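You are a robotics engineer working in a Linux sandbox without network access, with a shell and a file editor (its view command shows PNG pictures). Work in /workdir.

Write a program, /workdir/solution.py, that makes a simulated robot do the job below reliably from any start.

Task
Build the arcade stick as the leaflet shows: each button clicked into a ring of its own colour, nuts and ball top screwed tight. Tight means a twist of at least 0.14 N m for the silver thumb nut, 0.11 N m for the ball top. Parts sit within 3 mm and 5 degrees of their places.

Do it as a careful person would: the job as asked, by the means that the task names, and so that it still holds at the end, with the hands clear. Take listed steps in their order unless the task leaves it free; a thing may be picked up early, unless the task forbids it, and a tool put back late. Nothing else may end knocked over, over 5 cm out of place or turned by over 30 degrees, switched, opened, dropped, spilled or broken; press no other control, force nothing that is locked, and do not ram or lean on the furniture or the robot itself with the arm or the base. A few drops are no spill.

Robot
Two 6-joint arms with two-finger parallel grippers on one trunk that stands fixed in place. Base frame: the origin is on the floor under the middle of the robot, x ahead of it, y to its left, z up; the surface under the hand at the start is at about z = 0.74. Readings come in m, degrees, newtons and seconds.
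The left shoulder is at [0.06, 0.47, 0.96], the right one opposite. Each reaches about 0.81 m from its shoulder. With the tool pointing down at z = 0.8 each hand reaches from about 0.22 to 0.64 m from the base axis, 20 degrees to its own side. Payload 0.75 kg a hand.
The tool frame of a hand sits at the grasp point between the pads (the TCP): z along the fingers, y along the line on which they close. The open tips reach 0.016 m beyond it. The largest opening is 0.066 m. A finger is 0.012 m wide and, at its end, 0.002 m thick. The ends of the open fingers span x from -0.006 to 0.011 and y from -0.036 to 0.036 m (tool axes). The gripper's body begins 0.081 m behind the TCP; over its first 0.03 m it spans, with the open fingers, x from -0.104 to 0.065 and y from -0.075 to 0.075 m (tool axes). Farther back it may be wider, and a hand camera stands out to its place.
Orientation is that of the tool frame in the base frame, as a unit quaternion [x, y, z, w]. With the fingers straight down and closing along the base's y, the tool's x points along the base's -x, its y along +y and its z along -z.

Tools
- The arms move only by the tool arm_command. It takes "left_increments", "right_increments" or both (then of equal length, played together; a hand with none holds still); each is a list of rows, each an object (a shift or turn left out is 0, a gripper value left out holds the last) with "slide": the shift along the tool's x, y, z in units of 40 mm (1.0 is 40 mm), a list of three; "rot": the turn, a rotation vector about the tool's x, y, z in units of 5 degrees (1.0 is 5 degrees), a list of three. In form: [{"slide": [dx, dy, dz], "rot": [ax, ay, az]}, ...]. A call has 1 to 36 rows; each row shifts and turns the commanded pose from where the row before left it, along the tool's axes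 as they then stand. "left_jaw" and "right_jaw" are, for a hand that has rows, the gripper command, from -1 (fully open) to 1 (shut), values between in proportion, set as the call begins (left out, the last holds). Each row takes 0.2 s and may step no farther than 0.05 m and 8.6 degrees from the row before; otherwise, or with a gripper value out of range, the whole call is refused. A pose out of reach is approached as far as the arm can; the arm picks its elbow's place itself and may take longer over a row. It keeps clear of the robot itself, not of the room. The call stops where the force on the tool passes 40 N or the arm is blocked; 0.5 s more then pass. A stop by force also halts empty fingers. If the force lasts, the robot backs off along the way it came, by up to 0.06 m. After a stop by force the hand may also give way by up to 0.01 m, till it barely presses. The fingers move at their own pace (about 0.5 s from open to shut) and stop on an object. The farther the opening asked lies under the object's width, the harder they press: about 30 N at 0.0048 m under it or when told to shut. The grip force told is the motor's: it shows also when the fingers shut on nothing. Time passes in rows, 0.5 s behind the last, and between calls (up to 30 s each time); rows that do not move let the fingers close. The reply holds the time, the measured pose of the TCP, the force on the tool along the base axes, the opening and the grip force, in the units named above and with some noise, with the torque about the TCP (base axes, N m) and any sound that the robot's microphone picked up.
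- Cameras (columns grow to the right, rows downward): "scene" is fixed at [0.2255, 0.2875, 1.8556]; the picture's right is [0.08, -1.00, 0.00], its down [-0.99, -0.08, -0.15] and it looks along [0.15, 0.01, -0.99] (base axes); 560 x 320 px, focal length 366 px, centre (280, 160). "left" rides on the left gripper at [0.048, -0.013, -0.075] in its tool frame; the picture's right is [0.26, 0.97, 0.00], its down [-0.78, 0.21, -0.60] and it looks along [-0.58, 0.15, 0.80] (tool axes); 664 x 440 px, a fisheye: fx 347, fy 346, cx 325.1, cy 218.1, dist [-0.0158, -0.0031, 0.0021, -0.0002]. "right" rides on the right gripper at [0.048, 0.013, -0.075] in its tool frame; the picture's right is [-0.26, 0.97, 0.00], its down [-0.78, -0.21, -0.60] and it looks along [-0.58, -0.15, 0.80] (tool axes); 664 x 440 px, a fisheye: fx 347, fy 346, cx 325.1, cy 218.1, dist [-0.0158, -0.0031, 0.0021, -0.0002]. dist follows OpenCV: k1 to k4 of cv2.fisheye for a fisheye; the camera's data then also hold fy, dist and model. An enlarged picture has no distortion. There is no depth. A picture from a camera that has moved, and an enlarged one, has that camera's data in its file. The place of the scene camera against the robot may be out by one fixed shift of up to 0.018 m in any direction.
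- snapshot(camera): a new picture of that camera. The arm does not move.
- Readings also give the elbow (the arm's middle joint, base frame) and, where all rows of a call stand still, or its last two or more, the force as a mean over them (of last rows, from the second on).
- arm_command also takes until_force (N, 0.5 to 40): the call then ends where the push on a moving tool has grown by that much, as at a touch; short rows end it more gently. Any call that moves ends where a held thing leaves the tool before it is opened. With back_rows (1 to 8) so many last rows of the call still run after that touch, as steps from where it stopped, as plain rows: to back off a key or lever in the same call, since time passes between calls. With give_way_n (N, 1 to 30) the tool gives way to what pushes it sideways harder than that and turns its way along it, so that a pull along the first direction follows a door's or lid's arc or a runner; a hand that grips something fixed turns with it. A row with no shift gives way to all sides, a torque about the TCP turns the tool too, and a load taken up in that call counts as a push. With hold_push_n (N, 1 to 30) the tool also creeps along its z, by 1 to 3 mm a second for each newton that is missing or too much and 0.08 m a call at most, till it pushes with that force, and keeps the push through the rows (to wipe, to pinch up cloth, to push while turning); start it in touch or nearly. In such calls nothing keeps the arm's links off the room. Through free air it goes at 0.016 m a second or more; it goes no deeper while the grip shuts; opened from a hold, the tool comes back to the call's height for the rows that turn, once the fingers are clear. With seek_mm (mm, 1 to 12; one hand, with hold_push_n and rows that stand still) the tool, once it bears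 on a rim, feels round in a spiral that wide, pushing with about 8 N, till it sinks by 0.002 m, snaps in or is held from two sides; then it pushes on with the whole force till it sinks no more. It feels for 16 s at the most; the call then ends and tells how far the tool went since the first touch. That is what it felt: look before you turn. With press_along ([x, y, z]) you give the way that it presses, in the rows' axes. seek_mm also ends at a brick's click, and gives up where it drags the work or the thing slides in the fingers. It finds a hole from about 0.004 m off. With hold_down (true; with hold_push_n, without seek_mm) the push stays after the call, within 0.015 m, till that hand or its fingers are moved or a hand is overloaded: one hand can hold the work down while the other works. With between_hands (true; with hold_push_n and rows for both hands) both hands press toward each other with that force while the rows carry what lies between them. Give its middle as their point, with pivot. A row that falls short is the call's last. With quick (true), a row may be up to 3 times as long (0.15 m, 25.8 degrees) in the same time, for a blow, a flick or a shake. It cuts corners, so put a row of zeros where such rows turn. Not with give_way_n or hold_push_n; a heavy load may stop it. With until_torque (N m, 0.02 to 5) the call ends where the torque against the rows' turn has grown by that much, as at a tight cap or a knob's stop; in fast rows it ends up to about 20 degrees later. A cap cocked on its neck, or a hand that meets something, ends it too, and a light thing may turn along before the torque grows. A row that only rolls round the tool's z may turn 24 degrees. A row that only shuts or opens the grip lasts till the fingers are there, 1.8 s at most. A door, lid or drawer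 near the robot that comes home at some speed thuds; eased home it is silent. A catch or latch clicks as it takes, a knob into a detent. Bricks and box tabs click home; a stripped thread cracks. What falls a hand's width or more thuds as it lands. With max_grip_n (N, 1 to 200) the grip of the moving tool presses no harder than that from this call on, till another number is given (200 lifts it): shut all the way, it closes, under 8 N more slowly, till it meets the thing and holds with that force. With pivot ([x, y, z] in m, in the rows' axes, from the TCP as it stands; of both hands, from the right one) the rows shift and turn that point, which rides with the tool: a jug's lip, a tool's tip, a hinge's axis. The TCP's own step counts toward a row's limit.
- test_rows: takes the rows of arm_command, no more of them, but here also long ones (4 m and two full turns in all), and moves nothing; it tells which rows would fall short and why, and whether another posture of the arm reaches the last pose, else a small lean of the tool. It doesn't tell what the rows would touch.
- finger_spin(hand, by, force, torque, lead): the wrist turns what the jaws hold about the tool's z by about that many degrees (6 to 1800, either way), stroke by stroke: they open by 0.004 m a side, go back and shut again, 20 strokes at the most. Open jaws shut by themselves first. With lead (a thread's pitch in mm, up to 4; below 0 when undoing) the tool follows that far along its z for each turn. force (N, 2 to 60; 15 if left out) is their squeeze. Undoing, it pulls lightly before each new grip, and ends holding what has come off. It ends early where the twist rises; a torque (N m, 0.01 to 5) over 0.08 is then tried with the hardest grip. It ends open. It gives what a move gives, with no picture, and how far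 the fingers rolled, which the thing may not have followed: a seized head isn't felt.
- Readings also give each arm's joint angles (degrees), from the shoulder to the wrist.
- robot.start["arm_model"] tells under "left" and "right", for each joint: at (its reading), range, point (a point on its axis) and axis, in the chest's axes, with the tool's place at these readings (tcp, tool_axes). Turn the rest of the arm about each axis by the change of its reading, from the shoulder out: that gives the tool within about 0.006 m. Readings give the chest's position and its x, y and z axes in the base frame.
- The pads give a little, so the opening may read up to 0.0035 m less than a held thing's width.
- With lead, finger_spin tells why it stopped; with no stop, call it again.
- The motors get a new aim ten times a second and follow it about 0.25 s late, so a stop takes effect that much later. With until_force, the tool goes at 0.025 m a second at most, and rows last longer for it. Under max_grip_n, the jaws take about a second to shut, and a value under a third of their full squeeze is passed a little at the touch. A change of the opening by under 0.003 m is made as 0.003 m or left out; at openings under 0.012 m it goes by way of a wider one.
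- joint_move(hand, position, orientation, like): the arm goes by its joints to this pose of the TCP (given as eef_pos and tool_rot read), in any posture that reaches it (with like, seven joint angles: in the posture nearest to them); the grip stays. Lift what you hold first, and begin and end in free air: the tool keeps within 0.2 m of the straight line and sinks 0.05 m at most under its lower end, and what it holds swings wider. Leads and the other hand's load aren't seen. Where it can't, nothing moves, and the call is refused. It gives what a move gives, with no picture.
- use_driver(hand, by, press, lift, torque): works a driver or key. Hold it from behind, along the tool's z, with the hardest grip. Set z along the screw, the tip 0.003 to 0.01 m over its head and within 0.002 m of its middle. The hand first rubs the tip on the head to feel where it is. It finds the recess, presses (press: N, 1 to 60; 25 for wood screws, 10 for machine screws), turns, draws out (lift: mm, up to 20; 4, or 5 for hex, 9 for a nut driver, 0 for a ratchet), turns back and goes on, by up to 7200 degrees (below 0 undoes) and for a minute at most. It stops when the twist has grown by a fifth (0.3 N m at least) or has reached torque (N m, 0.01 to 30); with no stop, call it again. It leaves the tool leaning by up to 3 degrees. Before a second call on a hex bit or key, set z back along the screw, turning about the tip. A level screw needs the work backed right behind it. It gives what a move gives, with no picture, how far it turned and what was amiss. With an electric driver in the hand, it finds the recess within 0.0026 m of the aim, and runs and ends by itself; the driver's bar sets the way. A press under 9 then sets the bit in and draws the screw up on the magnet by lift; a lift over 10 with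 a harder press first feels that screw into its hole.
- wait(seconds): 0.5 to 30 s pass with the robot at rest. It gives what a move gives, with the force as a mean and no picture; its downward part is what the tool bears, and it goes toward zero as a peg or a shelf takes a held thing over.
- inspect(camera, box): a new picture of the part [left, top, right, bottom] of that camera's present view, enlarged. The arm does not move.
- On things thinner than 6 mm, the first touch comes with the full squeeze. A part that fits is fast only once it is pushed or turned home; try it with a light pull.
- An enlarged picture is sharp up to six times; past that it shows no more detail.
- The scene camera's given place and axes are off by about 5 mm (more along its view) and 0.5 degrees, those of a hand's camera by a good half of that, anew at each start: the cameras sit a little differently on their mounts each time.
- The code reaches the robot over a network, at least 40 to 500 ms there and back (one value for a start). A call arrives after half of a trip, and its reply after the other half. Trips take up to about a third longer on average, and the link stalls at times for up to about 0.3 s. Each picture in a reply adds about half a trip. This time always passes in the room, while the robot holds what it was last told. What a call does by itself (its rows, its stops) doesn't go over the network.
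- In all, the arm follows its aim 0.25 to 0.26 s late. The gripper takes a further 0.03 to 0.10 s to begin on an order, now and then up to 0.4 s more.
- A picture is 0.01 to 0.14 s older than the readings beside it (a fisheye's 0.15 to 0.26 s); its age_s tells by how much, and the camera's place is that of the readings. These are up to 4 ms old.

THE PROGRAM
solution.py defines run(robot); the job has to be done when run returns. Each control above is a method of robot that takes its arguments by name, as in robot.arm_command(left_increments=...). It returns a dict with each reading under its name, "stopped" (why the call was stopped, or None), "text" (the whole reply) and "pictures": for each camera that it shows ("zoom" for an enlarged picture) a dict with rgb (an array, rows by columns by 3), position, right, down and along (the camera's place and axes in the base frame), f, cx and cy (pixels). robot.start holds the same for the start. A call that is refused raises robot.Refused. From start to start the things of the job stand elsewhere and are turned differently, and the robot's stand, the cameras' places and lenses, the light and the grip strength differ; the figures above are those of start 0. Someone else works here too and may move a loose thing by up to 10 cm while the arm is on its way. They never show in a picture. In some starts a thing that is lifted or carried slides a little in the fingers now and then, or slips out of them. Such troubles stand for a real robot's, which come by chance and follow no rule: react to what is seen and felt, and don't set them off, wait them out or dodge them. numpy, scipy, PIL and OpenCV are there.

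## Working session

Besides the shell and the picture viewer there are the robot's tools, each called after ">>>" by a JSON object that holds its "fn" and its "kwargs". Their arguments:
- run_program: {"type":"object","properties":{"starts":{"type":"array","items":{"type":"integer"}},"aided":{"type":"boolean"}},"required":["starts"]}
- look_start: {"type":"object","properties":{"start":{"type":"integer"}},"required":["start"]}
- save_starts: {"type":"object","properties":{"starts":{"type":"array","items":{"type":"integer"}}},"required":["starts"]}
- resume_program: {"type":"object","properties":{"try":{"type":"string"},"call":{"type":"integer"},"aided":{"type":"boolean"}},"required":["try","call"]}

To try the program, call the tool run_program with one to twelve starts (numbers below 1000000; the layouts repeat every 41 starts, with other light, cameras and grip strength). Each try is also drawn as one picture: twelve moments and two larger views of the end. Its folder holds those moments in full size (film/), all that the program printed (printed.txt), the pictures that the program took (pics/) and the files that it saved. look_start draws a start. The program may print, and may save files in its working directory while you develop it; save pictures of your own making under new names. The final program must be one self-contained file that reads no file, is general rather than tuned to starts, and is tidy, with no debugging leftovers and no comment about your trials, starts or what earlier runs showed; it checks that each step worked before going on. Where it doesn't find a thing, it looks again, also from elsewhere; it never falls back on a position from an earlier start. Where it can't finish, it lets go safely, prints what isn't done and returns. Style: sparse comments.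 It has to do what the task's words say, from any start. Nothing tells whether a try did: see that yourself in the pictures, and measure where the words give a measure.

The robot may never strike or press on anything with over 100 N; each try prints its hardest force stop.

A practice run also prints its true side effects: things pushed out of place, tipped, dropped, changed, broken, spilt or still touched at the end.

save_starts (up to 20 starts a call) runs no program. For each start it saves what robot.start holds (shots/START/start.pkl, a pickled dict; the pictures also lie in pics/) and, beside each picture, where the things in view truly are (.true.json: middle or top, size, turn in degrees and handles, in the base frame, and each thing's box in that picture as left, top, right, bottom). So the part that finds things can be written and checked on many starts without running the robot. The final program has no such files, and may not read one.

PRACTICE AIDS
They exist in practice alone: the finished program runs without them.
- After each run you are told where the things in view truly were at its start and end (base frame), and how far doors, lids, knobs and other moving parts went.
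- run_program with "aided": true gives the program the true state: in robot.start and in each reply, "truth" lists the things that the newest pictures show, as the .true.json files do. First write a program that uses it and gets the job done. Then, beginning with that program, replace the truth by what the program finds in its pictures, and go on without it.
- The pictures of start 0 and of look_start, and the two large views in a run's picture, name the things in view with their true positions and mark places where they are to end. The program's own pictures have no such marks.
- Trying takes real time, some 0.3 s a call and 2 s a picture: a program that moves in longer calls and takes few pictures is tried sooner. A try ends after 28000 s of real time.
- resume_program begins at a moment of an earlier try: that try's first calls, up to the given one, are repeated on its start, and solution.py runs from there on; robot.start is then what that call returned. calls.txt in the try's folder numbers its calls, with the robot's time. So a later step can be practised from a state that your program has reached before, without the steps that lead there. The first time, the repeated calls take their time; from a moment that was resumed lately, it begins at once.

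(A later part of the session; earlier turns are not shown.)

```bash
cd /workdir; cat src/d_kin.py src/e_arm.py
```

```text
# ---------------------------------------------------------------- kinematics

class Chain:
    """The six joints of one arm: shoulder yaw and pitch, elbow, and a spherical wrist."""

    MOVING = [0, 1, 3, 4, 5, 6]

    def __init__(self, start, hand):
        model = start["arm_model"][hand]
        points, moving = np.array(model["point"]), self.MOVING
        self.name = hand
        self.side = np.sign(model["axis"][0][2])
        self.shoulder = points[1] + start["chest position"]
        self.limits = np.array(model["range"])[moving] * DEG
        q = np.array(model["at"])[moving] * DEG
        upper = (rot_z(self.side * q[0]) @ rot_y(q[1])).T @ (points[3] - points[1])
        self.upper = upper * [1, 0, 1]
        self.fore = norm(points[5] - points[3])
        self.hand = norm(model["tcp"] - points[5])

    def links(self, q):
        """The tool's frame, and a point on and the direction of each joint's axis."""
        s = self.side
        R1 = rot_z(s * q[0])
        elbow = self.shoulder + R1 @ rot_y(q[1]) @ self.upper
        R3 = R1 @ rot_y(q[1] + q[2])
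        wrist = elbow + self.fore * R3[:, 2]
        R5 = R3 @ rot_z(s * q[3]) @ rot_y(q[4])
        points = np.array([self.shoulder, self.shoulder, elbow, wrist, wrist, wrist])
        axes = np.array([s * UP, R1[:, 1], R1[:, 1], s * R3[:, 2], R5[:, 1], s * R5[:, 2]])
        return frame(wrist + self.hand * R5[:, 2], R5 @ rot_z(s * q[5])), points, axes

    def forward(self, q):
        return self.links(q)[0]

    def jacobian(self, q, point):
        _, points, axes = self.links(q)
        return np.vstack([np.cross(axes, point - points).T, axes.T])

    def read(self, reply):
        """The joint angles that best agree with both the angles and the pose in a reply."""
        q, T = np.array(reply[self.name + "_joint angles"])[self.MOVING] * DEG, tool_frame(reply, self.name)
        J = self.jacobian(q, T[:3, 3])
        weighted = J.T / np.repeat([0.1 * MM, 0.06 * DEG], 3) ** 2
        return q + np.linalg.solve(weighted @ J + np.eye(6) / (0.035 * DEG) ** 2, weighted @ gap(T, self.forward(q)))

    def gravity(self, q, load=0.0):
        """Rough torques that the links' weight and a load in kg put on the joints."""
        T, points, axes = self.links(q)
        middles = np.array([points[1] + points[2], points[2] + points[3], points[3] + T[:3, 3], 2 * T[:3, 3]]) / 2
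        masses = np.array([0.8, 0.9, 0.9, load]) * (np.arange(4) >= np.array([0, 0, 1, 1, 2, 2])[:, None])
        moments = masses @ middles - masses.sum(1)[:, None] * points
        return 9.81 * (axes[:, 1] * moments[:, 0] - axes[:, 0] * moments[:, 1])

    def inverse(self, T, spare=0.0):
        """Elbow-up joint angles for a pose; None where less than `spare` of the reach would be left."""
        d = T[:3, 3] - self.hand * T[:3, 2] - self.shoulder
        a, b, c = norm(self.upper), self.fore, norm(d)
        if spare and not 0.1 < c < a + b - spare:
            return None
        c = min(c, a + b - 1e-6)
        bend = np.arctan2(self.upper[0], self.upper[2])
        yaw = np.arctan2(d[1], d[0])
        pitch = np.arctan2(np.hypot(d[0], d[1]), d[2]) - np.arccos((a * a + c * c - b * b) / (2 * a * c)) - bend
        elbow = np.arccos((c * c - a * a - b * b) / (2 * a * b)) + bend
        W = (rot_z(yaw) @ rot_y(pitch + elbow)).T @ T[:3, :3]
        q = np.array([self.side * yaw, pitch, elbow, self.side * np.arctan2(W[1, 2], W[0, 2]),
                      np.arccos(np.clip(W[2, 2], -1, 1)), self.side * np.arctan2(W[2, 1], -W[2, 0])])
        return q

    def between(self, q0, q1, shares):
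        """Joint angles along a way that keeps the tool's height and its distance from the shoulder even."""
        ends = []
        for q in (q0, q1):
            T = self.forward(q)
            d = T[:3, 3] - self.shoulder
            azimuth = np.arctan2(d[1], d[0])
            ends.append(np.r_[azimuth, np.hypot(d[0], d[1]), d[2], rot_z(-azimuth) @ T[:3, 2], q[5]])
        way = []
        for share in shares:
            azimuth, radius, height, *axis, roll = ends[0] + share * (ends[1] - ends[0])
            R = rot_z(azimuth)
            T = frame(self.shoulder + R @ [radius, 0, height], R @ swing(-UP, unit(axis)) @ DOWN)
            way.append(np.r_[self.inverse(T)[:5], roll])
        return way

    def allows(self, q, spare):
        margin = 2 * DEG + spare * 3
        return bool(np.all((q > self.limits[:, 0] + margin) & (q < self.limits[:, 1] - margin)))


class Landmark:
    """A thing at rest whose place T is estimated along with the arms' errors."""

    def __init__(self, T, covariance):
        self.T, self.prior, self.stiffness = T, T, np.linalg.inv(covariance)


class Geometry:
    """Where an arm's tool and camera truly are for given joint readings."""

    SPREAD = np.r_[3 * MM, 3 * MM, 3 * MM, np.array([0.5, 0.5, 0.1]) * DEG,
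                   np.array([2, 1.5, 1.5, 4, 2, 2]) * DEG,
                   np.array([0.001, 0.08, 0.1, 0.4, 0.3, 0.001]) * DEG,
                   4 * MM, 4 * MM, 4 * MM, np.full(3, 0.3 * DEG)]

    def __init__(self, chain, mount):
        self.chain, self.given_mount = chain, mount
        self.set(np.zeros(24))

    def set(self, errors):
        self.errors = errors
        self.base = nudged(frame(self.chain.shoulder), errors[:6]) @ frame(-self.chain.shoulder)
        self.mount = nudged(self.given_mount, errors[18:])

    def true_joints(self, q, load):
        return q + self.errors[6:12] + self.errors[12:18] * self.chain.gravity(q, load)

    def tool(self, q, load=0.0):
        return self.base @ self.chain.forward(self.true_joints(q, load))

    def joints(self, T, load=0.0, spare=0.002):
        """The readings at which the tool is truly at T, or None."""
        q = self.chain.inverse(inv(self.base) @ T, spare)
        if q is not None:
            q = 2 * q - self.true_joints(q - self.errors[6:12], load) - self.errors[6:12]
            return q if self.chain.allows(q, spare) else None

    def slopes(self, q, load, point):
        """How a place that is seen at a point shifts and turns with each error."""
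        T, points, axes = self.chain.links(self.true_joints(q, load))

        def turns(directions, origins):
            return np.vstack([np.cross(directions, point - origins).T, directions.T])

        joints, shifts = turns(axes, points), np.eye(6)[:, :3]
        return np.hstack([shifts, turns(np.eye(3), points[0]), joints, joints * self.chain.gravity(q, load),
                          shifts @ T[:3, :3], turns(T[:3, :3].T, apply(T, self.mount[:3, 3]))])


class Calibration:
    """Least squares over all sightings for both arms' errors and the landmarks' places."""

    FLOOR = spread(*[0.25 * MM] * 3, *[0.08 * DEG] * 3)

    def __init__(self, geometries):
        self.geometries, self.landmarks, self.sightings = list(geometries), [], []
        self.covariance = np.diag(np.tile(Geometry.SPREAD, 2) ** 2)

    def add(self, geometry, view, fit, landmark=None):
        """Takes in a fit of a landmark or, without one, of the hand's own fingers."""
        floor = self.FLOOR * (1.0 if landmark else 0.1)
        information = fit.information @ np.linalg.inv(np.eye(6) + floor @ fit.information)
        self.sightings.append((geometry, view.posture, inv(view.T) @ fit.T, information, landmark))
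        if landmark and landmark not in self.landmarks:
            self.landmarks.append(landmark)
        for doubt in (0.0, 0.02, 0.05) if len(self.sightings) < 25 else (0.02,):
            self.improve(doubt)

    def columns(self, geometry, landmark=None):
        own = 24 * self.geometries.index(geometry) + np.arange(24)
        return np.r_[own, 48 + 6 * self.landmarks.index(landmark) + np.arange(6)] if landmark else own

    def improve(self, doubt):
        A = block_diag(*[np.diag(Geometry.SPREAD ** -2.0)] * 2, *[mark.stiffness for mark in self.landmarks])
        b = -A @ np.concatenate([g.errors for g in self.geometries] + [gap(m.T, m.prior) for m in self.landmarks])
        for geometry, posture, seen, information, landmark in self.sightings:
            tool = geometry.tool(*posture)
            apparent = tool @ geometry.mount @ seen
            miss, J = gap(apparent, landmark.T if landmark else tool), geometry.slopes(*posture, apparent[:3, 3])
            J = np.hstack([J, -np.eye(6)]) if landmark else J * (np.arange(24) >= 18)
            weighted = J.T @ information / (1 + doubt * miss @ information @ miss)
            columns = self.columns(geometry, landmark)
            A[np.ix_(columns, columns)] += weighted @ J
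            b[columns] -= weighted @ miss
        self.covariance = np.linalg.inv(A)
        step = self.covariance @ b
        for k, geometry in enumerate(self.geometries):
            geometry.set(geometry.errors + step[24 * k:24 * k + 24])
        for landmark, change in zip(self.landmarks, step[48:].reshape(-1, 6)):
            landmark.T = nudged(landmark.T, change)

    def doubt(self, geometry, posture, point, landmark=None):
        """The covariance of where something at a point will seem to be in that hand's picture."""
        J = geometry.slopes(*posture, point)
        landmark = landmark if landmark in self.landmarks else None
        J, columns = np.hstack([J, -np.eye(6)]) if landmark else J, self.columns(geometry, landmark)
        return J @ self.covariance[np.ix_(columns, columns)] @ J.T + 4 * self.FLOOR


# ---------------------------------------------------------------- the arms

_, SHOULDER, ELBOW, _, BEND, ROLL = np.eye(6)
WRIST = np.array([0, 0, 0, 1, 1, 1])


class Trouble(Exception):
    """A step that did not work out."""


class Arm:
    """Moves one arm in true coordinates, making up for the droop and the friction of its joints."""

    DROOP = np.array([0, 0.17, 0.13, 0.1, 0.3, 0]) * DEG
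    FRICTION = np.array([0.1, 0.06, 0.3, 0.11, 0.1, 0.12]) * DEG
    LOAD_FRICTION = np.array([0, 0.08, 0, 0, 0, 0]) * DEG
    OPEN = 0.066

    def __init__(self, robot, hand):
        self.robot, self.hand = robot, hand
        self.chain = Chain(robot.start, hand)
        self.lens = robot.start["pictures"][hand]
        self.geometry = Geometry(self.chain, inv(tool_frame(robot.start, hand)) @ camera_frame(self.lens))
        self.parked = False
        self.held = self.grasp = self.grip = self.pressed = None
        self.slack, self.borne, self.heard = np.zeros(6), 0.0, ""
        self.note(robot.start)

    def note(self, reply):
        self.reply, self.stopped = reply, reply.get("stopped")
        self.q = self.chain.read(reply)
        self.width = reply[self.hand + "_gripper_width"]
        self.lift = reply[self.hand + "_wrist_force"][2]
        self.twist = -float(tool_frame(reply, self.hand)[:3, 2] @ reply[self.hand + "_ft_torque"])
        self.heard += reply.get("heard") or ""

    @property
    def load(self):
        return self.held.kind.mass if self.held else 0.0

    @property
    def T(self):
        return self.geometry.tool(self.q, self.load)

    @property
    def aim(self):
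        return self.q if self.pressed is None else self.pressed

    def strain(self, q, load):
        """By how many N m the shoulder's load is above what it lifts with ease."""
        return self.chain.gravity(q, load)[1] - 11.0

    def body(self, opening=0.0):
        """Points on the hand and on what it holds, in the tool's axes."""
        points = hand_points(max(self.width, opening))
        return np.vstack([points, apply(self.grip, self.held.kind.shape.samples[:, :3])]) if self.held else points

    def joints(self, T):
        q = self.geometry.joints(T, self.load)
        if q is None:
            raise Trouble("a pose is out of reach")
        return q

    def spare_reach(self, T):
        wrist = T[..., :3, 3] - self.chain.hand * T[..., :3, 2]
        span = norm(self.chain.upper) + self.chain.fore
        return span - np.linalg.norm(wrist - apply(self.geometry.base, self.chain.shoulder), axis=-1)

    def within_reach(self, T):
        """T, drawn toward the shoulder as far as it has to be."""
        inward = unit((self.chain.shoulder - T[:3, 3]) * [1, 1, 0])
        return frame(T[:3, 3] + 1.3 * max(0.0, 0.004 - self.spare_reach(T)) * inward, T[:3, :3])

    def motors(self, q, load):
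        return q - self.DROOP * self.chain.gravity(q, load)

    def play(self, q):
        return self.FRICTION + self.LOAD_FRICTION * np.abs(self.chain.gravity(q, self.load))

    def lose_track(self):
        self.slack, self.pressed, self.borne = np.zeros(6), None, self.load

    def send(self, rows, opening=None, **options):
        if opening is not None:
            options[self.hand + "_jaw"] = float(np.clip(1 - 2 * opening / self.OPEN, -1, 1))
        for first in range(0, len(rows), 36):
            self.note(self.robot.arm_command(**{self.hand + "_increments": rows[first:first + 36]}, **options))
            if self.stopped:
                self.lose_track()
                return False
        return True

    def follow(self, way, rest=0, push=None, ease=False, **options):
        """Sends a row for each of the joint readings on the way; False if the call was stopped.

        With a `push` in newtons the way's end stays the aim, reached or not, and the hand bears down that much
        more. With `ease` the joints end in the middle of their play."""
        motors = self.motors(self.aim, self.borne)
        rows, aim = [], self.chain.forward(motors + self.play(motors) * self.slack)
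        limit = 2.9 if options.get("quick") else 0.97
        loads = np.linspace(self.borne, self.load - (push or 0) / 9.81, len(way) + 1)[1:]
        for q, load in zip(way, loads if push else np.full(len(way), self.load)):
            motors, before = self.motors(q, load), motors
            self.slack = np.clip(self.slack + (motors - before) / (0.03 * DEG), -1, 1) * (not ease)
            step = gap(self.chain.forward(motors + self.play(motors) * self.slack), aim)
            parts = int(max(norm(step[:3]) / 0.05, norm(step[3:]) / (8.6 * DEG)) / limit) + 1
            for _ in range(parts):
                R, aim = aim[:3, :3], nudged(aim, step / parts)
                rows.append({"slide": (step[:3] @ R / parts / 0.04).tolist(),
                             "rot": (step[3:] @ R / parts / (5 * DEG)).tolist()})
        self.pressed, self.borne, self.parked = None if push is None else way[-1], loads[-1], False
        return self.send(rows + [{"slide": [0, 0, 0]}] * rest, **options)

    def way(self, poses, stride=0.02, turn=8 * DEG, q=None):
        """Joint readings from here through the poses, with a soft start and a halt at each."""
        way, q = [], self.q if q is None else q
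        for T in poses:
            goal = self.joints(T)
            step = gap(self.chain.forward(goal), self.chain.forward(q))
            size = max(norm(step[:3]) / stride, norm(step[3:]) / turn, abs(goal[5] - q[5]) / turn)
            shares = np.r_[0.4, np.ones(int(size)), 0.4].cumsum() if size > 0.4 else np.ones(1)
            way += self.chain.between(q, goal, shares / shares[-1])[:-1] + [goal] * (1 + (size > 1))
            q = goal
        return way

    def go(self, *poses, stride=0.02, **options):
        if not self.follow(self.way(poses, stride), **options):
            raise Trouble(f"the {self.hand} arm was stopped: {self.stopped}")

    def glide(self, q, rows, **options):
        return self.follow(list(np.linspace(self.aim, q, rows + 1)[1:]), **options)

    def set_fingers(self, opening, **options):
        self.send([{"slide": [0, 0, 0]}] * 3, opening, **options)

    def slopes(self, point):
        """How a point on the tool shifts and how the tool turns about the vertical with each joint."""
        return self.chain.jacobian(self.geometry.true_joints(self.q, self.load), point)[[0, 1, 2, 5]]

    def fine_step(self, point, miss):
        """The change of the shoulder's pitch and of the wrist that makes up for a small miss."""
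        step, joints = np.zeros(6), [1, 3, 4, 5]
        step[joints] = np.linalg.solve(self.slopes(point)[:, joints], miss[[0, 1, 2, 5]])
        return step * (np.abs(step) > 0.08 * DEG)

    def settle(self, T, ride, across, along, radius=0.0):
        """Brings a frame that rides with the tool to T; the last bit is left to the joints that stick least."""
        for _ in range(6):
            now = self.T @ ride
            miss = gap(T, now)
            if abs(miss[2]) > 0.008 or norm(miss[:2]) > 0.004 or norm(miss[3:5]) * max(radius, 0.07) > 0.002:
                self.go(T @ inv(ride), stride=0.012)
            elif abs(miss[2]) > along:
                self.follow([self.q + self.fine_step(now[:3, 3], miss)])
            elif norm(miss[:2]) + abs(miss[5]) * radius > across:
                self.follow([self.q + 0.85 * self.fine_step(now[:3, 3], miss * [1, 1, 0, 0, 0, 1]) * WRIST])
            else:
                return True
        return False

    def line_up(self, T, ride, across, radius):
        """Sets the wrist so that the shoulder alone can lower a frame to T; by how much it will miss."""
        for left in range(4, -1, -1):
            now = self.T @ ride
            miss, drop = gap(T, now), self.slopes(now[:3, 3])[:, 1]
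            rest = miss[[0, 1, 2, 5]] - drop * miss[2] / drop[2]
            if not left or norm(rest[:2]) + abs(rest[3]) * radius < across:
                return -rest[:2]
            self.follow([self.q + 0.85 * self.fine_step(now[:3, 3], miss) * WRIST])

    def shoulder_step(self, height):
        return SHOULDER * height / self.slopes(self.T[:3, 3])[2, 1]

    def dip(self, depth):
        """Lowers the aim by the shoulder alone."""
        return self.glide(self.aim + self.shoulder_step(-depth), 2, push=0)

    def rise(self, height):
        """Stops pressing and lifts the tool by the shoulder alone."""
        return self.follow([np.where(SHOULDER, self.q, self.aim) + self.shoulder_step(height)])

    def turn(self, angle, **options):
        """Rolls the hand by its last joint alone, clockwise as seen from the wrist."""
        goal = self.aim + ROLL * self.chain.side * angle
        return self.glide(goal, int(abs(angle) / (22 * DEG)) + 1, quick=True, **options)

    def press(self, T, push, stride=0.004):
        """Goes to T or as near as it can get, and bears down."""
        way = self.way([T], stride, q=self.pressed)
        return self.follow(way + way[-1:] * int(1 + push / 8), 1, push)

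    def relax(self):
        self.follow([self.q], ease=True)

    def picture(self, point=None, size=0.0):
        """A view from the hand's camera: all of it, or an enlarged square round a point."""
        camera = self.T @ self.geometry.mount
        if point is None:
            view = View(self.robot.snapshot(camera=self.hand)["pictures"][self.hand], camera)
        else:
            box = View(self.lens, camera).box_round(point, size)
            view = View(self.robot.inspect(camera=self.hand, box=box)["pictures"]["zoom"], camera)
        view.posture = self.q, self.load
        return view
```

```bash
cd /workdir; cat src/f_bench.py src/g_find.py
```

```text
# ---------------------------------------------------------------- the bench

class Part:
    """A part as last seen; once it is built in, `seat` is its place in the case's axes."""

    def __init__(self, kind, T, colour=None):
        self.kind, self.T, self.colour, self.seat = kind, T, colour, None

    @property
    def middle(self):
        return apply(self.T, self.kind.height / 2 * UP)


class Terrain:
    """Heights over the bench, with every solid grown sideways by a margin."""

    CELL, CORNER, SIZE = 0.002, np.array([-0.2, -1.1]), (650, 1100)

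    def __init__(self, solids, ground, margin):
        heights = np.full(self.SIZE, ground, np.float32)
        for corners in sorted(solids, key=lambda corners: corners[:, 2].max()):
            outline = cv2.convexHull(self.cells(corners)[:, ::-1].copy())
            cv2.fillConvexPoly(heights, outline, max(ground, float(corners[:, 2].max())))
        span = 2 * round(margin / self.CELL) + 1
        self.heights = cv2.dilate(heights, cv2.getStructuringElement(cv2.MORPH_ELLIPSE, (span, span)))

    def cells(self, points):
        return np.round((points[..., :2] - self.CORNER) / self.CELL).astype(np.int32)

    def clearance(self, points):
        i, j = np.clip(self.cells(points), 0, np.array(self.SIZE) - 1).T
        return float((points[:, 2] - self.heights[i, j]).min())


class Bench:
    """Both arms, their calibration, the things around them, and safe ways between those."""

    TABLE = 0.745
    # The side wall, the back wall and the leaflet's stand, in the case's axes.
    KEEP_OUT = [grid((-1, 1), (0.625, 1.5), [1]), grid((0.59, 1), (-1.5, 1.5), [1])] + [
        grid((0.23 + 0.6 * z, 0.6), (-0.3, 0.14), [z + 0.025]) for z in np.arange(0, 0.3, 0.025)]

    def __init__(self, robot):
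        self.robot = robot
        self.arms = [Arm(robot, hand) for hand in HANDS]
        self.calibration = Calibration(arm.geometry for arm in self.arms)
        self.case = None
        self.parts = []

    @property
    def ground(self):
        return self.case.T[2, 3] - 0.002 if self.case else self.TABLE

    def things(self, without=None):
        held = [arm.held for arm in self.arms]
        things = [(part.kind.shape, part.T) for part in self.parts if part is not without and part not in held]
        return things + ([(CASE, self.case.T)] if self.case and without is not self.case else [])

    def terrain(self, margin, without=None, ground=None):
        solids = [apply(T, solid.corners) for shape, T in self.things(without) for solid in shape.solids]
        solids += [apply(self.case.T, corners) for corners in self.KEEP_OUT] if self.case else []
        return Terrain(solids, ground or self.ground, margin)

    def travel(self, arm, T, opening=None, headroom=0.012):
        """Up as far as needed, across, and down to T."""
        for other in self.arms:
            if other is not arm and not other.parked and T is not None:
                self.travel(other, None)
        home = frame([0.26, arm.chain.shoulder[1] * (0.95 if arm.hand == "left" else 0.8), 1.0], DOWN)
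        goal, start = home if T is None else T, arm.T
        body, terrain = arm.body(opening or 0), self.terrain(headroom)
        floor = min(start[2, 3], goal[2, 3]) if self.case else 1.0
        for via, height in itertools.product(([], [home]), floor + np.arange(0, 0.3, 0.012)):
            poses = [arm.within_reach(lifted(P, max(0.0, height - P[2, 3]))) for P in (start, *via, goal)]
            if any(arm.geometry.joints(P) is None for P in poses[1:]):
                continue
            if arm.geometry.joints(poses[0]) is None:
                poses = poses[1:]
            across = arm.way(poses[1:], 0.012, 6 * DEG, arm.joints(poses[0])) or [arm.joints(poses[0])]
            if all(terrain.clearance(apply(arm.geometry.tool(q), body)) > headroom for q in across):
                break
        else:
            raise Trouble("no free way")
        ends = [P for P, near in ((poses[0], start), (poses[-1], goal)) if norm(gap(P, near)) > 0.001]
        poses = [P for P in poses if any(P is end for end in ends) or not (P is poses[0] or P is poses[-1])] + [goal]
        heavy = arm.load > 0.15
        stride, turn = (0.02, 8 * DEG) if heavy else (0.03, 14 * DEG) if arm.held else (0.05, 18 * DEG)
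        if not arm.follow(arm.way(poses, stride, turn), 1, opening=opening, quick=not heavy):
            raise Trouble(f"the {arm.hand} arm was stopped on its way: {arm.stopped}")
        arm.parked = T is None

    def viewpoints(self, arm, point, distance):
        """Poses from which the camera sees a point between the fingers, with the sight line's lean and the joints."""
        sight = DOWN @ unit([-0.45, -0.12 * arm.chain.side, 0.88])
        terrain, body = self.terrain(0.04), hand_points(arm.OPEN)[::3]
        outward = unit((point - arm.chain.shoulder) * [1, 1, 0])
        leans = [(0, 0)] + list(itertools.product((15, 30, 45, 60), (0, -45, 45, -100, 100, 180)))
        for (lean, side), turn in itertools.product(np.array(leans) * DEG, np.arange(0, 360, 20) * DEG):
            along = np.sin(lean) * rot_z(side) @ outward - np.cos(lean) * UP
            R = swing(-UP, along) @ rot_z(turn) @ swing(sight, -UP) @ DOWN
            T = frame(point - along * distance / np.cos(lean) ** 0.7 - R @ arm.geometry.mount[:3, 3], R)
            if R[2, 2] < -0.6 and T[0, 3] > 0.22 and arm.chain.side * T[1, 3] < 0.1:
                q = arm.geometry.joints(T, spare=0.015)
                if q is not None and abs(q[3]) < 55 * DEG and terrain.clearance(apply(T, body)) > 0.04:
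                    yield T, lean, q

    def look_at(self, arm, point, distance):
        """Takes the camera to a near view of a point from well above."""
        options = list(self.viewpoints(arm, point, distance))
        if not options:
            raise Trouble("no view of a place")
        self.travel(arm, min(options, key=lambda o: 4 * o[1] + np.abs(o[2] - arm.q).max())[0], arm.OPEN)

    def cover(self, arm, view, without=None):
        """Brings a view up to date with the calibration and with what may hide a thing in it."""
        tool = arm.geometry.tool(*view.posture)
        view.T, view.blockers = tool @ arm.geometry.mount, [(fingers(arm.width, 0.7), tool)] + self.things(without)
        if arm.held and arm.held is not without:
            view.blockers.append((arm.held.kind.shape, tool @ arm.grip))
        return view

    @staticmethod
    def seek(view, shape, guess, span, turns=(0,), grain=0.002):
        """The best fit of a shape within `span` of a guess."""
        extent = np.abs(shape.samples[:, :2]).max()
        plan = Plan(view, guess[:3, 3] + UP * shape.samples[:, 2].mean(), span + 1.3 * extent, grain)
        poses = [frame(guess[:3, 3], rot_z(turn) @ guess[:3, :3]) for turn in turns]
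        doubt = spread(0.02, 0.02, 0.015, 4 * DEG, 4 * DEG, 6 * DEG)
        return best_fit(view, shape, plan.best_places(shape, poses, span) or [guess], doubt, 4 * grain, 0.6, 20)

    def sight(self, arm, view):
        """Fits the case in a view and improves the calibration by it."""
        self.cover(arm, view, self.case)
        doubt = self.calibration.doubt(arm.geometry, view.posture, self.case.T[:3, 3], self.case)
        span = 3 * np.sqrt(np.trace(doubt[:3, :3])) + 0.2 * np.sqrt(doubt[5, 5])
        if span > 0.015:
            fit = self.seek(view, CASE, self.case.T, min(span + 0.01, 0.08), np.arange(-9, 10, 3) * DEG)
        else:
            fit = best_fit(view, CASE, [self.case.T], 4 * doubt, max(span / 2, 0.002), 0.6)
        trace('sight', arm.hand, 'span %.0f' % (span * 1e3), fit, self.case.T, view, CASE)
        good = fit.score > 0.42 and fit.count > 200
        if good:
            self.calibration.add(arm.geometry, view, fit, self.case)
        return good

    def track_case(self, arm, view, T, doubt):
        """Where a near view shows the case, given where it is expected, and the doubt that is left."""
        panel = next((part for part in self.parts if part.kind is PANEL and part.seat is not None), None)
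        shape = LID if panel else CASE
        fit = best_fit(self.cover(arm, view, panel or self.case), shape, [T], doubt, 0.004, 0.55)
        if fit.count > 60 and fit.score < 0.42:
            fit = max(fit, self.seek(view, shape, T, 0.015, np.arange(-4, 5, 2) * DEG), key=lambda fit: fit.score)
        trace('track', arm.hand, '', fit, T, view, shape)
        if fit.count < 60 or fit.score < 0.42:
            return T, doubt
        self.case.T = frame([*fit.T[:2, 3], self.case.T[2, 3]], rot_z(yaw_of(fit.T)))
        for part in self.parts:
            part.T = part.T if part.seat is None else self.case.T @ part.seat
        return fit.T, np.linalg.inv(np.linalg.inv(doubt) + fit.information) + 2 * Calibration.FLOOR

    def sight_fingers(self, arm):
        view = arm.picture()
        fit = fit_shape(view, fingers(arm.width), arm.T, spread(*[4 * MM] * 3, *[0.3 * DEG] * 3), 0.005)
        trace('fingers', arm.hand, '', fit, arm.T)
        if fit.score > 0.6:
            self.calibration.add(arm.geometry, view, fit)
        return self.cover(arm, view)

    def find_case(self):
        arm = self.arms[0]
        for y, height in ((0.22, 0.42), (0.1, 0.36), (0.33, 0.36), (0.0, 0.42)):
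            middle = np.array([0.44, y, self.TABLE])
            self.look_at(arm, middle, height)
            view = self.sight_fingers(arm)
            rough = self.seek(view, CASE, frame(middle), 0.25, np.arange(-12, 13, 4) * DEG, 0.003)
            trace('rough', '', '', rough, frame(middle), view, CASE)
            view = self.cover(arm, arm.picture(rough.T[:3, 3], 0.36))
            fit = self.seek(view, CASE, rough.T, 0.02, np.arange(-4, 5, 2) * DEG)
            trace('case', '', '', fit, frame(middle), view, CASE)
            if fit.score > 0.5 and fit.count > 250:
                level = frame([*fit.T[:2, 3], self.TABLE], rot_z(yaw_of(fit.T)))
                self.case = Landmark(level, spread(0.05, 0.05, 0.01, 0.05 * DEG, 0.05 * DEG, 10 * DEG))
                self.calibration.add(arm.geometry, view, fit, self.case)
                return
        raise Trouble("the case was not found")

    def calibrate(self, arm):
        """Looks at the case from the poses that tell the most about the arm's errors."""
        sighted, tried = 0, []
        for _ in range(14):
            middle = self.case.T[:3, 3] + 0.02 * UP
            options = [o for distance in (0.26, 0.36) for o in self.viewpoints(arm, middle, distance)
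                       if all(np.abs(o[2] - q).max() > 12 * DEG for q in tried)]

            def worth(option):
                doubt = self.calibration.doubt(arm.geometry, (option[2], 0.0), middle, self.case)
                news = np.linalg.slogdet(doubt)[1] if sighted else 0.0
                return news - 3 * option[1] - 0.3 * np.abs(option[2] - arm.q).max() + 3 * abs(option[0][1, 0])

            T, _, q = max(options, key=worth)
            tried.append(q)
            self.travel(arm, T, arm.OPEN)
            if sighted < 2:
                self.sight_fingers(arm)
            sighted += self.sight(arm, arm.picture(middle, 0.3))
            if sighted == 7:
                return
        raise Trouble(f"the {arm.hand} arm could not be calibrated")


# ---------------------------------------------------------------- finding the parts

class Finder(Bench):
    """Finds the loose parts and measures where they are."""

    def locate(self, arm, part, span=0.012):
        """Measures a part anew from where the camera stands."""
        kind = part.kind
        view = self.cover(arm, arm.picture(part.middle, 2 * (max(kind.radius, kind.height / 2) + span)), part)
        turns = (0,) if kind.round else np.arange(-6, 7, 3) * DEG
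        plan = Plan(view, part.middle, kind.radius + span + kind.height, max(0.0005, kind.radius / 60))
        poses = [frame(part.T[:3, 3], rot_z(turn) @ part.T[:3, :3]) for turn in turns]
        slant = 0.5 * DEG if tilt_of(part.T) < 3 * DEG else 5 * DEG
        doubt = spread(0.004, 0.004, 0.002, slant, slant, 5 * DEG)
        fit = best_fit(view, kind.shape, plan.best_places(kind.shape, poses, span) or [part.T], doubt, 0.0025, 0.55)
        trace('locate', kind.name, '', fit, part.T, view, kind.shape)
        if fit.score < 0.33:
            raise Trouble(f"the {kind.name} is not where it was")
        part.T = fit.T
```

```bash
cd /workdir; cat src/h_handle.py src/i_build.py
```

```text
# ---------------------------------------------------------------- taking and setting down

def backed(T, distance):
    return T @ frame([0, 0, -distance])


class Handler(Finder):
    """Takes parts up, hands them on over the mat where one arm cannot do the whole way, and seats them."""

    def easiest(self, arm, kind, pose, tool, width, terrains, rise=0.0):
        """Of the turns in which a part looks alike, the one that suits a tool's frame best: cost, pose and opening."""
        poses = pose @ kind.turns
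        tools = poses @ tool
        above = tools + frame(rise * UP) - np.eye(4)
        spare = np.min([arm.spare_reach(T) for T in (tools, above, backed(tools, 0.02))], 0)
        outward = unit((pose[:3, 3] - arm.chain.shoulder) * [1, 1, 0])
        lean, roll = np.arccos(np.clip([-tools[:, 2, 2], -tools[:, :3, 0] @ outward], -1, 1))
        costs = lean / (12 * DEG) + np.maximum(0.03 - spare, 0) / 0.012 + (roll / (130 * DEG)) ** 4
        costs[(spare < 0.005) | (lean > 60 * DEG)] = np.inf
        plays = (0.0035,) if width == BUTTON.grasps[0].width else (0.006, 0.0035)
        best = np.inf, None, None
        for k in np.argsort(costs):
            for penalty, (play, terrain) in enumerate(itertools.product(plays, terrains)):
                if costs[k] + penalty >= best[0]:
                    break
                opening = min(width + 2 * play, arm.OPEN)
                body = hand_points(opening)
                if all(terrain.clearance(apply(T, body)) > 0 for T in (tools[k], backed(tools[k], 0.025))):
                    q = arm.geometry.joints(tools[k], spare=0.005)
                    if q is not None and abs(q[3]) < 75 * DEG and abs(q[5]) < 165 * DEG:
                        cost = costs[k] + penalty + (4 if rise else 1) * max(arm.strain(q, kind.mass), 0)
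                        best = min(best, (cost, poses[k], opening), key=lambda option: option[0])
                    break
        return best

    def terrains(self, part):
        ground = min(self.ground, apply(part.T, part.kind.corners)[:, 2].min())
        return [self.terrain(margin, part, ground) for margin in (0.006, 0.002)]

    def costs(self, kind, choices, pose, terrains, rise=0.0):
        """What each choice of an arm and a grasp would cost for a part in a pose."""
        return np.array([self.easiest(arm, kind, pose, grasp.T, grasp.width, terrains, rise)[0] + grasp.slanted
                         if not rise or grasp in kind.grasps else np.inf for arm, grasp in choices])

    def resting_places(self, part):
        """Free spots on the mat, for the part standing and, if it has fallen over, also lying."""
        kind, terrain, places = part.kind, self.terrain(0.02, part), []
        spots = grid(np.arange(-0.15, 0.16, 0.05), np.arange(-0.38, 0.39, 0.04), [-0.002])
        standing = [frame(p, rot_z(turn * DEG)) for p in spots for turn in range(0, 180, 180 if kind.round else 45)]
        lying = [frame(p + kind.radius * UP, rot_z(turn * DEG) @ rot_y(90 * DEG)) @ frame(-kind.height / 2 * UP)
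                 for p in spots for turn in range(0, 360, 45) if tilt_of(part.T) > 100 * DEG]
        for poses in (standing, lying):
            free = [self.case.T @ T for T in poses if np.abs(apply(T, kind.corners)[:, 0]).max() < 0.175
                    and terrain.clearance(apply(self.case.T @ T, kind.shape.samples[::3, :3])) > -0.003]
            for y, count in ((0, 24), (0.4, 12), (-0.4, 12)):
                free.sort(key=lambda T: norm(T[:2, 3] - [0.3, y]))
                places, free = places + free[:count], free[count:]
        return places

    def next_move(self, part, goal, rise, fussy):
        """The arm, its grasp and the place for the first move on the easiest route to the goal."""
        kind, terrains, relay = part.kind, self.terrains(part), 3.0
        for offered in (kind.grasps, kind.grasps + kind.makeshift):
            choices = list(itertools.product(self.arms, offered))
            start = self.costs(kind, choices, part.T, terrains)
            if start.min() < (3 if kind.round else 8) and tilt_of(part.T) < 25 * DEG:
                break
        end = fussy * self.costs(kind, choices, goal, terrains, rise)
        if tilt_of(part.T) < 100 * DEG:
            useful = np.isfinite(start) | np.isfinite(end)
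            choices, start, end = list(itertools.compress(choices, useful)), start[useful], end[useful]
        places, tables, rest = [goal], [end], np.zeros(1)
        if len(choices) and not (start + end).min() < start.min() + end.min() + relay:
            places += self.resting_places(part)
            tables = np.array([end] + [self.costs(kind, choices, place, terrains) for place in places[1:]])
            moves = (tables[:, None] + tables[None]).min(-1) + relay
            rest = np.r_[0, np.full(len(places) - 1, np.inf)]
            for _ in range(3):
                rest = np.minimum(rest, (moves + rest).min(1))
        total = start + np.array(tables) + rest[:, None]
        if not np.isfinite(total).any():
            raise Trouble(f"the {kind.name} cannot be brought to its place")
        place, choice = np.unravel_index(total.argmin(), total.shape)
        trace('route', kind.name, choices[choice][0].hand, (rotvec(choices[choice][1].T[:3, :3] @ DOWN) / DEG).round(), places[place][:3, 3], 'relay' * bool(place), total.min())
        return *choices[choice], places[place]

    def take(self, arm, part, grasp):
        """Picks a part up; False if a closer look shows that the grasp does not suit."""
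        kind = part.kind
        for attempt in range(3):
            _, pose, opening = self.easiest(arm, kind, part.T, grasp.T, grasp.width, self.terrains(part))
            if pose is None:
                return False
            tool = pose @ grasp.T
            top = apply(part.T, kind.corners)[:, 2].max() if kind is not LEVER else part.middle[2]
            hover = arm.within_reach(backed(tool, (top + 0.034 - tool[2, 3]) / -tool[2, 2]))
            miss = gap(hover, arm.T)
            if attempt and norm(miss[:3]) < 0.012 and norm(miss[3:]) < 20 * DEG:
                break
            self.travel(arm, hover, arm.OPEN)
            self.locate(arm, part)
        arm.go(hover, opening=opening)
        pads = frame(grasp.pad)
        arm.settle(backed(tool, 0.008) @ pads, pads, 0.0015, 0.003)
        arm.settle(tool @ pads, pads, 0.001, 0.0015)
        trace('grasp', gap(arm.T, tool), 'opening', opening)
        arm.set_fingers(0.0)
        trace('width', arm.width)
        if not -0.005 < arm.width - grasp.width < 0.002 + 0.003 * grasp.slanted:
            self.let_go(arm, opening)
            raise Trouble(f"the fingers missed the {kind.name}")
        arm.held, arm.grasp, arm.grip = part, grasp, inv(arm.T) @ pose
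        arm.grip[1, 3] -= apply(arm.grip, grasp.touch)[1]
        self.hoist(arm)
        self.check_grip(arm, arm.picture())
        return True

    def hoist(self, arm):
        """Lifts the held part clear. Where the shoulder stalls under it, the elbow lifts and the wrist curls it in."""
        if arm.strain(arm.q, arm.load) < 0.3:
            arm.rise(0.009)
            return arm.go(arm.within_reach(lifted(arm.T, 0.012)), stride=0.008)
        body, before = arm.body(), arm.q
        arm.glide(before + (BEND - ELBOW) * min(before[2] - 20 * DEG, 16 * DEG) - SHOULDER * DEG, 6, push=0)
        for _ in range(16):
            q, points = arm.q, apply(arm.T, body)
            if arm.strain(q, arm.load) < 0 or arm.stopped:
                break
            stalled, before = q[1] > before[1] - 0.6 * DEG, q
            terrain = self.terrain(0.008, ground=min(points[:, 2].min() - 0.008, self.ground + 0.07))
            room = min(terrain.clearance(points), 0.008) - 0.001
            steps = [((ELBOW - BEND) * flex + BEND * curl) * DEG for flex in range(-4, 15, 2)
                     for curl in ((0, 4, 8, 12) if stalled else (0, 4))]
            steps = [step for step in steps if (q + step)[4] < 123 * DEG and (q + step)[2] > 17 * DEG
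                     and terrain.clearance(apply(arm.geometry.tool(q + step, arm.load), body)) > room]
            step = min(steps, key=lambda step: arm.strain(q + step, arm.load), default=0)
            arm.glide(np.where(SHOULDER, q - (1.2 if stalled else 3) * DEG, arm.aim + step), 4, push=0)
            trace('hoist', (arm.q / DEG)[[1, 2, 4]].round(1), arm.strain(arm.q, arm.load), arm.T[2, 3])

    def check_grip(self, arm, view):
        """Measures how the part sits between the fingers."""
        part, R = arm.held, block_diag(arm.T[:3, :3], arm.T[:3, :3])
        if arm.width < arm.grasp.width - 0.006:
            raise Trouble(f"the {part.kind.name} slipped out")
        del self.cover(arm, view, part).blockers[1:]
        doubt = R @ spread(0.002, 0.0005, 0.002, 1.5 * DEG, 4 * DEG, 1.5 * DEG) @ R.T
        fit = best_fit(view, part.kind.shape, [arm.T @ arm.grip], doubt, 0.003, 0.55)
        trace('grip', part.kind.name, '', fit, arm.T @ arm.grip, view, part.kind.shape)
        if fit.score > 0.35 and not arm.grasp.slanted:
            arm.grip = inv(arm.T) @ fit.T

    def let_go(self, arm, opening):
        """Opens the fingers a little, draws back till there is room, and opens them wide."""
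        if arm.held:
            arm.held.T = arm.T @ arm.grip
        arm.held = None
        arm.relax()
        arm.set_fingers(opening)
        terrain, clear = self.terrain(0.004), arm.within_reach(backed(arm.T, 0.025))
        while terrain.clearance(apply(clear, hand_points(arm.OPEN))) < 0.008 and clear[2, 3] < arm.T[2, 3] + 0.1:
            clear = arm.within_reach(lifted(clear, 0.01))
        arm.go(arm.within_reach(backed(arm.T, 0.025)), clear, stride=0.012)
        arm.set_fingers(arm.OPEN)

    def carry(self, arm, place, rise):
        """Carries the held part to `rise` over a place; the place, turned to suit, and the opening for letting go."""
        part, terrains = arm.held, self.terrains(arm.held)
        for tool, allowance in itertools.product((inv(arm.grip), arm.grasp.T), (0, 0.002)):
            _, pose, opening = self.easiest(arm, part.kind, lifted(place, allowance), tool, arm.grasp.width, terrains, rise)
            if pose is not None:
                self.travel(arm, arm.within_reach(lifted(pose, rise) @ inv(arm.grip)))
                return lifted(pose, -allowance), opening
        raise Trouble(f"the {part.kind.name} sits badly in the hand")

    def set_down(self, arm, place):
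        pose, opening = self.carry(arm, place, 0.015)
        self.check_grip(arm, arm.picture())
        arm.settle(lifted(pose, 0.004 + 0.008 * arm.grasp.slanted), arm.grip, 0.003, 0.003)
        arm.press(pose @ inv(arm.grip), 2)
        self.let_go(arm, opening)

    def fetch(self, part, goal, rise, fussy=1.0):
        """Takes a part into the hand that can bring it to its goal."""
        for _ in range(7):
            arm, grasp, place = self.next_move(part, goal, rise, fussy)
            if self.take(arm, part, grasp):
                if place is goal:
                    return arm
                self.set_down(arm, place)
        raise Trouble(f"the {part.kind.name} did not get near its place")

    def offer(self, arm, seat, entry, pose):
        """Lowers the part to just over its guide, steered by what the camera sees of both; where it has to go."""
        case, doubt = self.case.T, spread(1.5 * MM, 1.5 * MM, 1.2 * MM, 0.2 * DEG, 0.2 * DEG, 0.4 * DEG)
        turn = inv(case @ seat)[:3, :3] @ pose[:3, :3]
        for height in (0.014, 0.006, None):
            view = arm.picture()
            self.check_grip(arm, view)
            case, doubt = self.track_case(arm, view, case, doubt)
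            pose = case @ seat @ frame(R=turn)
            if height and (arm.T @ arm.grip)[2, 3] > pose[2, 3] + entry + height + 0.003:
                arm.go(lifted(pose, entry + height) @ inv(arm.grip), stride=0.012)
        if not arm.settle(lifted(pose, entry + 0.006), arm.grip, 0.004, 0.0035, arm.held.kind.reach):
            raise Trouble(f"the {arm.held.kind.name} could not be lined up")
        return pose

    def sink(self, arm, pose, level, free):
        """Lowers the part, down to a level by the shoulder alone, till it bears on something; its height then."""
        aim = None
        for _ in range(14):
            height = (arm.T @ arm.grip)[2, 3] - pose[2, 3]
            trace('   sink', gap(arm.T @ arm.grip, pose), arm.lift - free)
            if arm.pressed is not None and arm.lift - free > 4.5 or arm.stopped or height < -0.004:
                break
            if aim is None and height > level - 0.0025:
                arm.dip(height - level + 0.0035)
            else:
                aim = (height if aim is None else aim) - np.clip(height + 0.002, 0.003, 0.006)
                arm.follow(arm.way([lifted(pose, aim) @ inv(arm.grip)], 0.004, q=arm.pressed), 0, 0)
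        return height

    def insert(self, arm, pose, entry, catch, home):
        """Taps round the likeliest spots till the part goes into its guide and sinks to less than `home` over its seat."""
        spots = grid(*[np.arange(-4.5, 4.6, 0.3) * MM] * 2)
        apart = np.linalg.norm(spots[:, None] - spots, axis=-1)
        prior = np.exp(-0.5 * (np.linalg.norm(spots, axis=1) / 0.0008) ** 2) + 0.03 * (np.linalg.norm(spots, axis=1) < 0.003)
        belief, level, centre, free = prior, entry, np.zeros(2), arm.lift
        for _ in range(16):
            aim = centre + spots[np.argmax(1 / (1 + (apart / catch) ** 4) @ belief)]
            target = nudged(pose, np.r_[aim, 0, 0, 0, 0])
            landing = aim + arm.line_up(lifted(target, level), arm.grip, 0.45 * catch, arm.held.kind.reach)
            trace('tap', aim * 1e3, landing * 1e3)
            height = self.sink(arm, target, level, free)
            if height < home:
                return target
            if height < level - 0.004:
                belief, centre, catch = prior, aim, 0.0008
            else:
                belief = belief * (1 - 0.9 / (1 + (np.linalg.norm(centre + spots - landing, axis=1) / catch) ** 4))
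            level = height + 0.0005
            for _ in range(4):
                height = (arm.T @ arm.grip)[2, 3] - pose[2, 3]
                if height < level + 0.0015:
                    arm.rise(level + 0.004 - height)
        raise Trouble(f"the {arm.held.kind.name} did not go in")


# ---------------------------------------------------------------- the job

class Place:
    """Where a part belongs in the case's axes (mm). It is brought to `short` above that; from there, `entry` is the
    height at which it meets its guide, `rise` the one to come in at, `catch` how far the guide may be missed, and
    `home` the height under which it has gone in."""

    def __init__(self, kind, at, z, entry, rise, catch, home, short=0.0, yaw=0, fussy=1.0):
        self.kind, self.fussy, self.colour, self.part = kind, fussy, None, None
        self.seat = frame(np.array([*at, z]) * MM, rot_z(yaw * DEG))
        self.stop = lifted(self.seat, short * MM)
        self.entry, self.rise, self.catch, self.home = np.array([entry, rise, catch, home]) * MM


def leaflet():
    """The places in the order of the leaflet's steps."""
    return [Place(BOARD, BOARD_SEAT, 7.7, 7.3, 55, 1.1, 3.5, yaw=90),
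            Place(WEIGHT, WEIGHT_SEAT, FLOOR, 6, 58, 1.6, 2.8, yaw=90),
            Place(LEVER, SHAFT, FLOOR, 12, 58, 1.8, 5),
            Place(PANEL, (0, 0), RIM, 16, 58, 1.1, 5),
            *[Place(NUT, at, PANEL_TOP, 6, 20, 1.6, 3, short=6, fussy=3) for at in STUDS],
            *[Place(BUTTON, at, PANEL_TOP - 20.4, 20.4, 34, 2.5, 10) for at in RINGS],
            Place(WASHER, SHAFT, PANEL_TOP, 38, 51, 1.8, 3, short=5),
            Place(SLEEVE, SHAFT, PANEL_TOP + 3, 40, 54, 1.8, 4),
            Place(BALL, SHAFT, PANEL_TOP + 32, 5, 20, 1.6, 3, short=6, fussy=3)]


class Builder(Handler):
    """Builds the parts in, one place after the other."""

    def bring(self, part, place):
        arm = self.fetch(part, self.case.T @ place.stop, place.rise, place.fussy)
        pose, opening = self.carry(arm, self.case.T @ place.stop, place.rise)
        pose = self.offer(arm, place.stop, place.entry, pose)
        pose = self.insert(arm, pose, place.entry, place.catch, place.home)
        return arm, pose @ inv(place.stop) @ place.seat, opening

    def click(self, arm, pose):
        """Presses the held button harder and harder till it snaps in."""
        for push in range(16, 61, 5):
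            if "snap" in arm.heard:
                return
            if arm.stopped or arm.lift > 33:
                break
            arm.press(pose @ inv(arm.grip), push)
            trace('  press', push, arm.lift, gap(arm.T @ arm.grip, pose))
        raise Trouble("a button did not click in")

    def regrip(self, arm, middle, squeeze):
        """Opens the fingers, rolls the hand back and grips again round a point on the screw's axis."""
        arm.relax()
        arm.set_fingers(arm.grasp.width + 0.012)
        arm.turn(-160 * DEG - arm.chain.side * arm.q[5])
        arm.settle(frame(middle, arm.T[:3, :3]), frame(arm.grasp.pad), 0.0012, 0.0018)
        arm.set_fingers(0.0, max_grip_n=squeeze)
```

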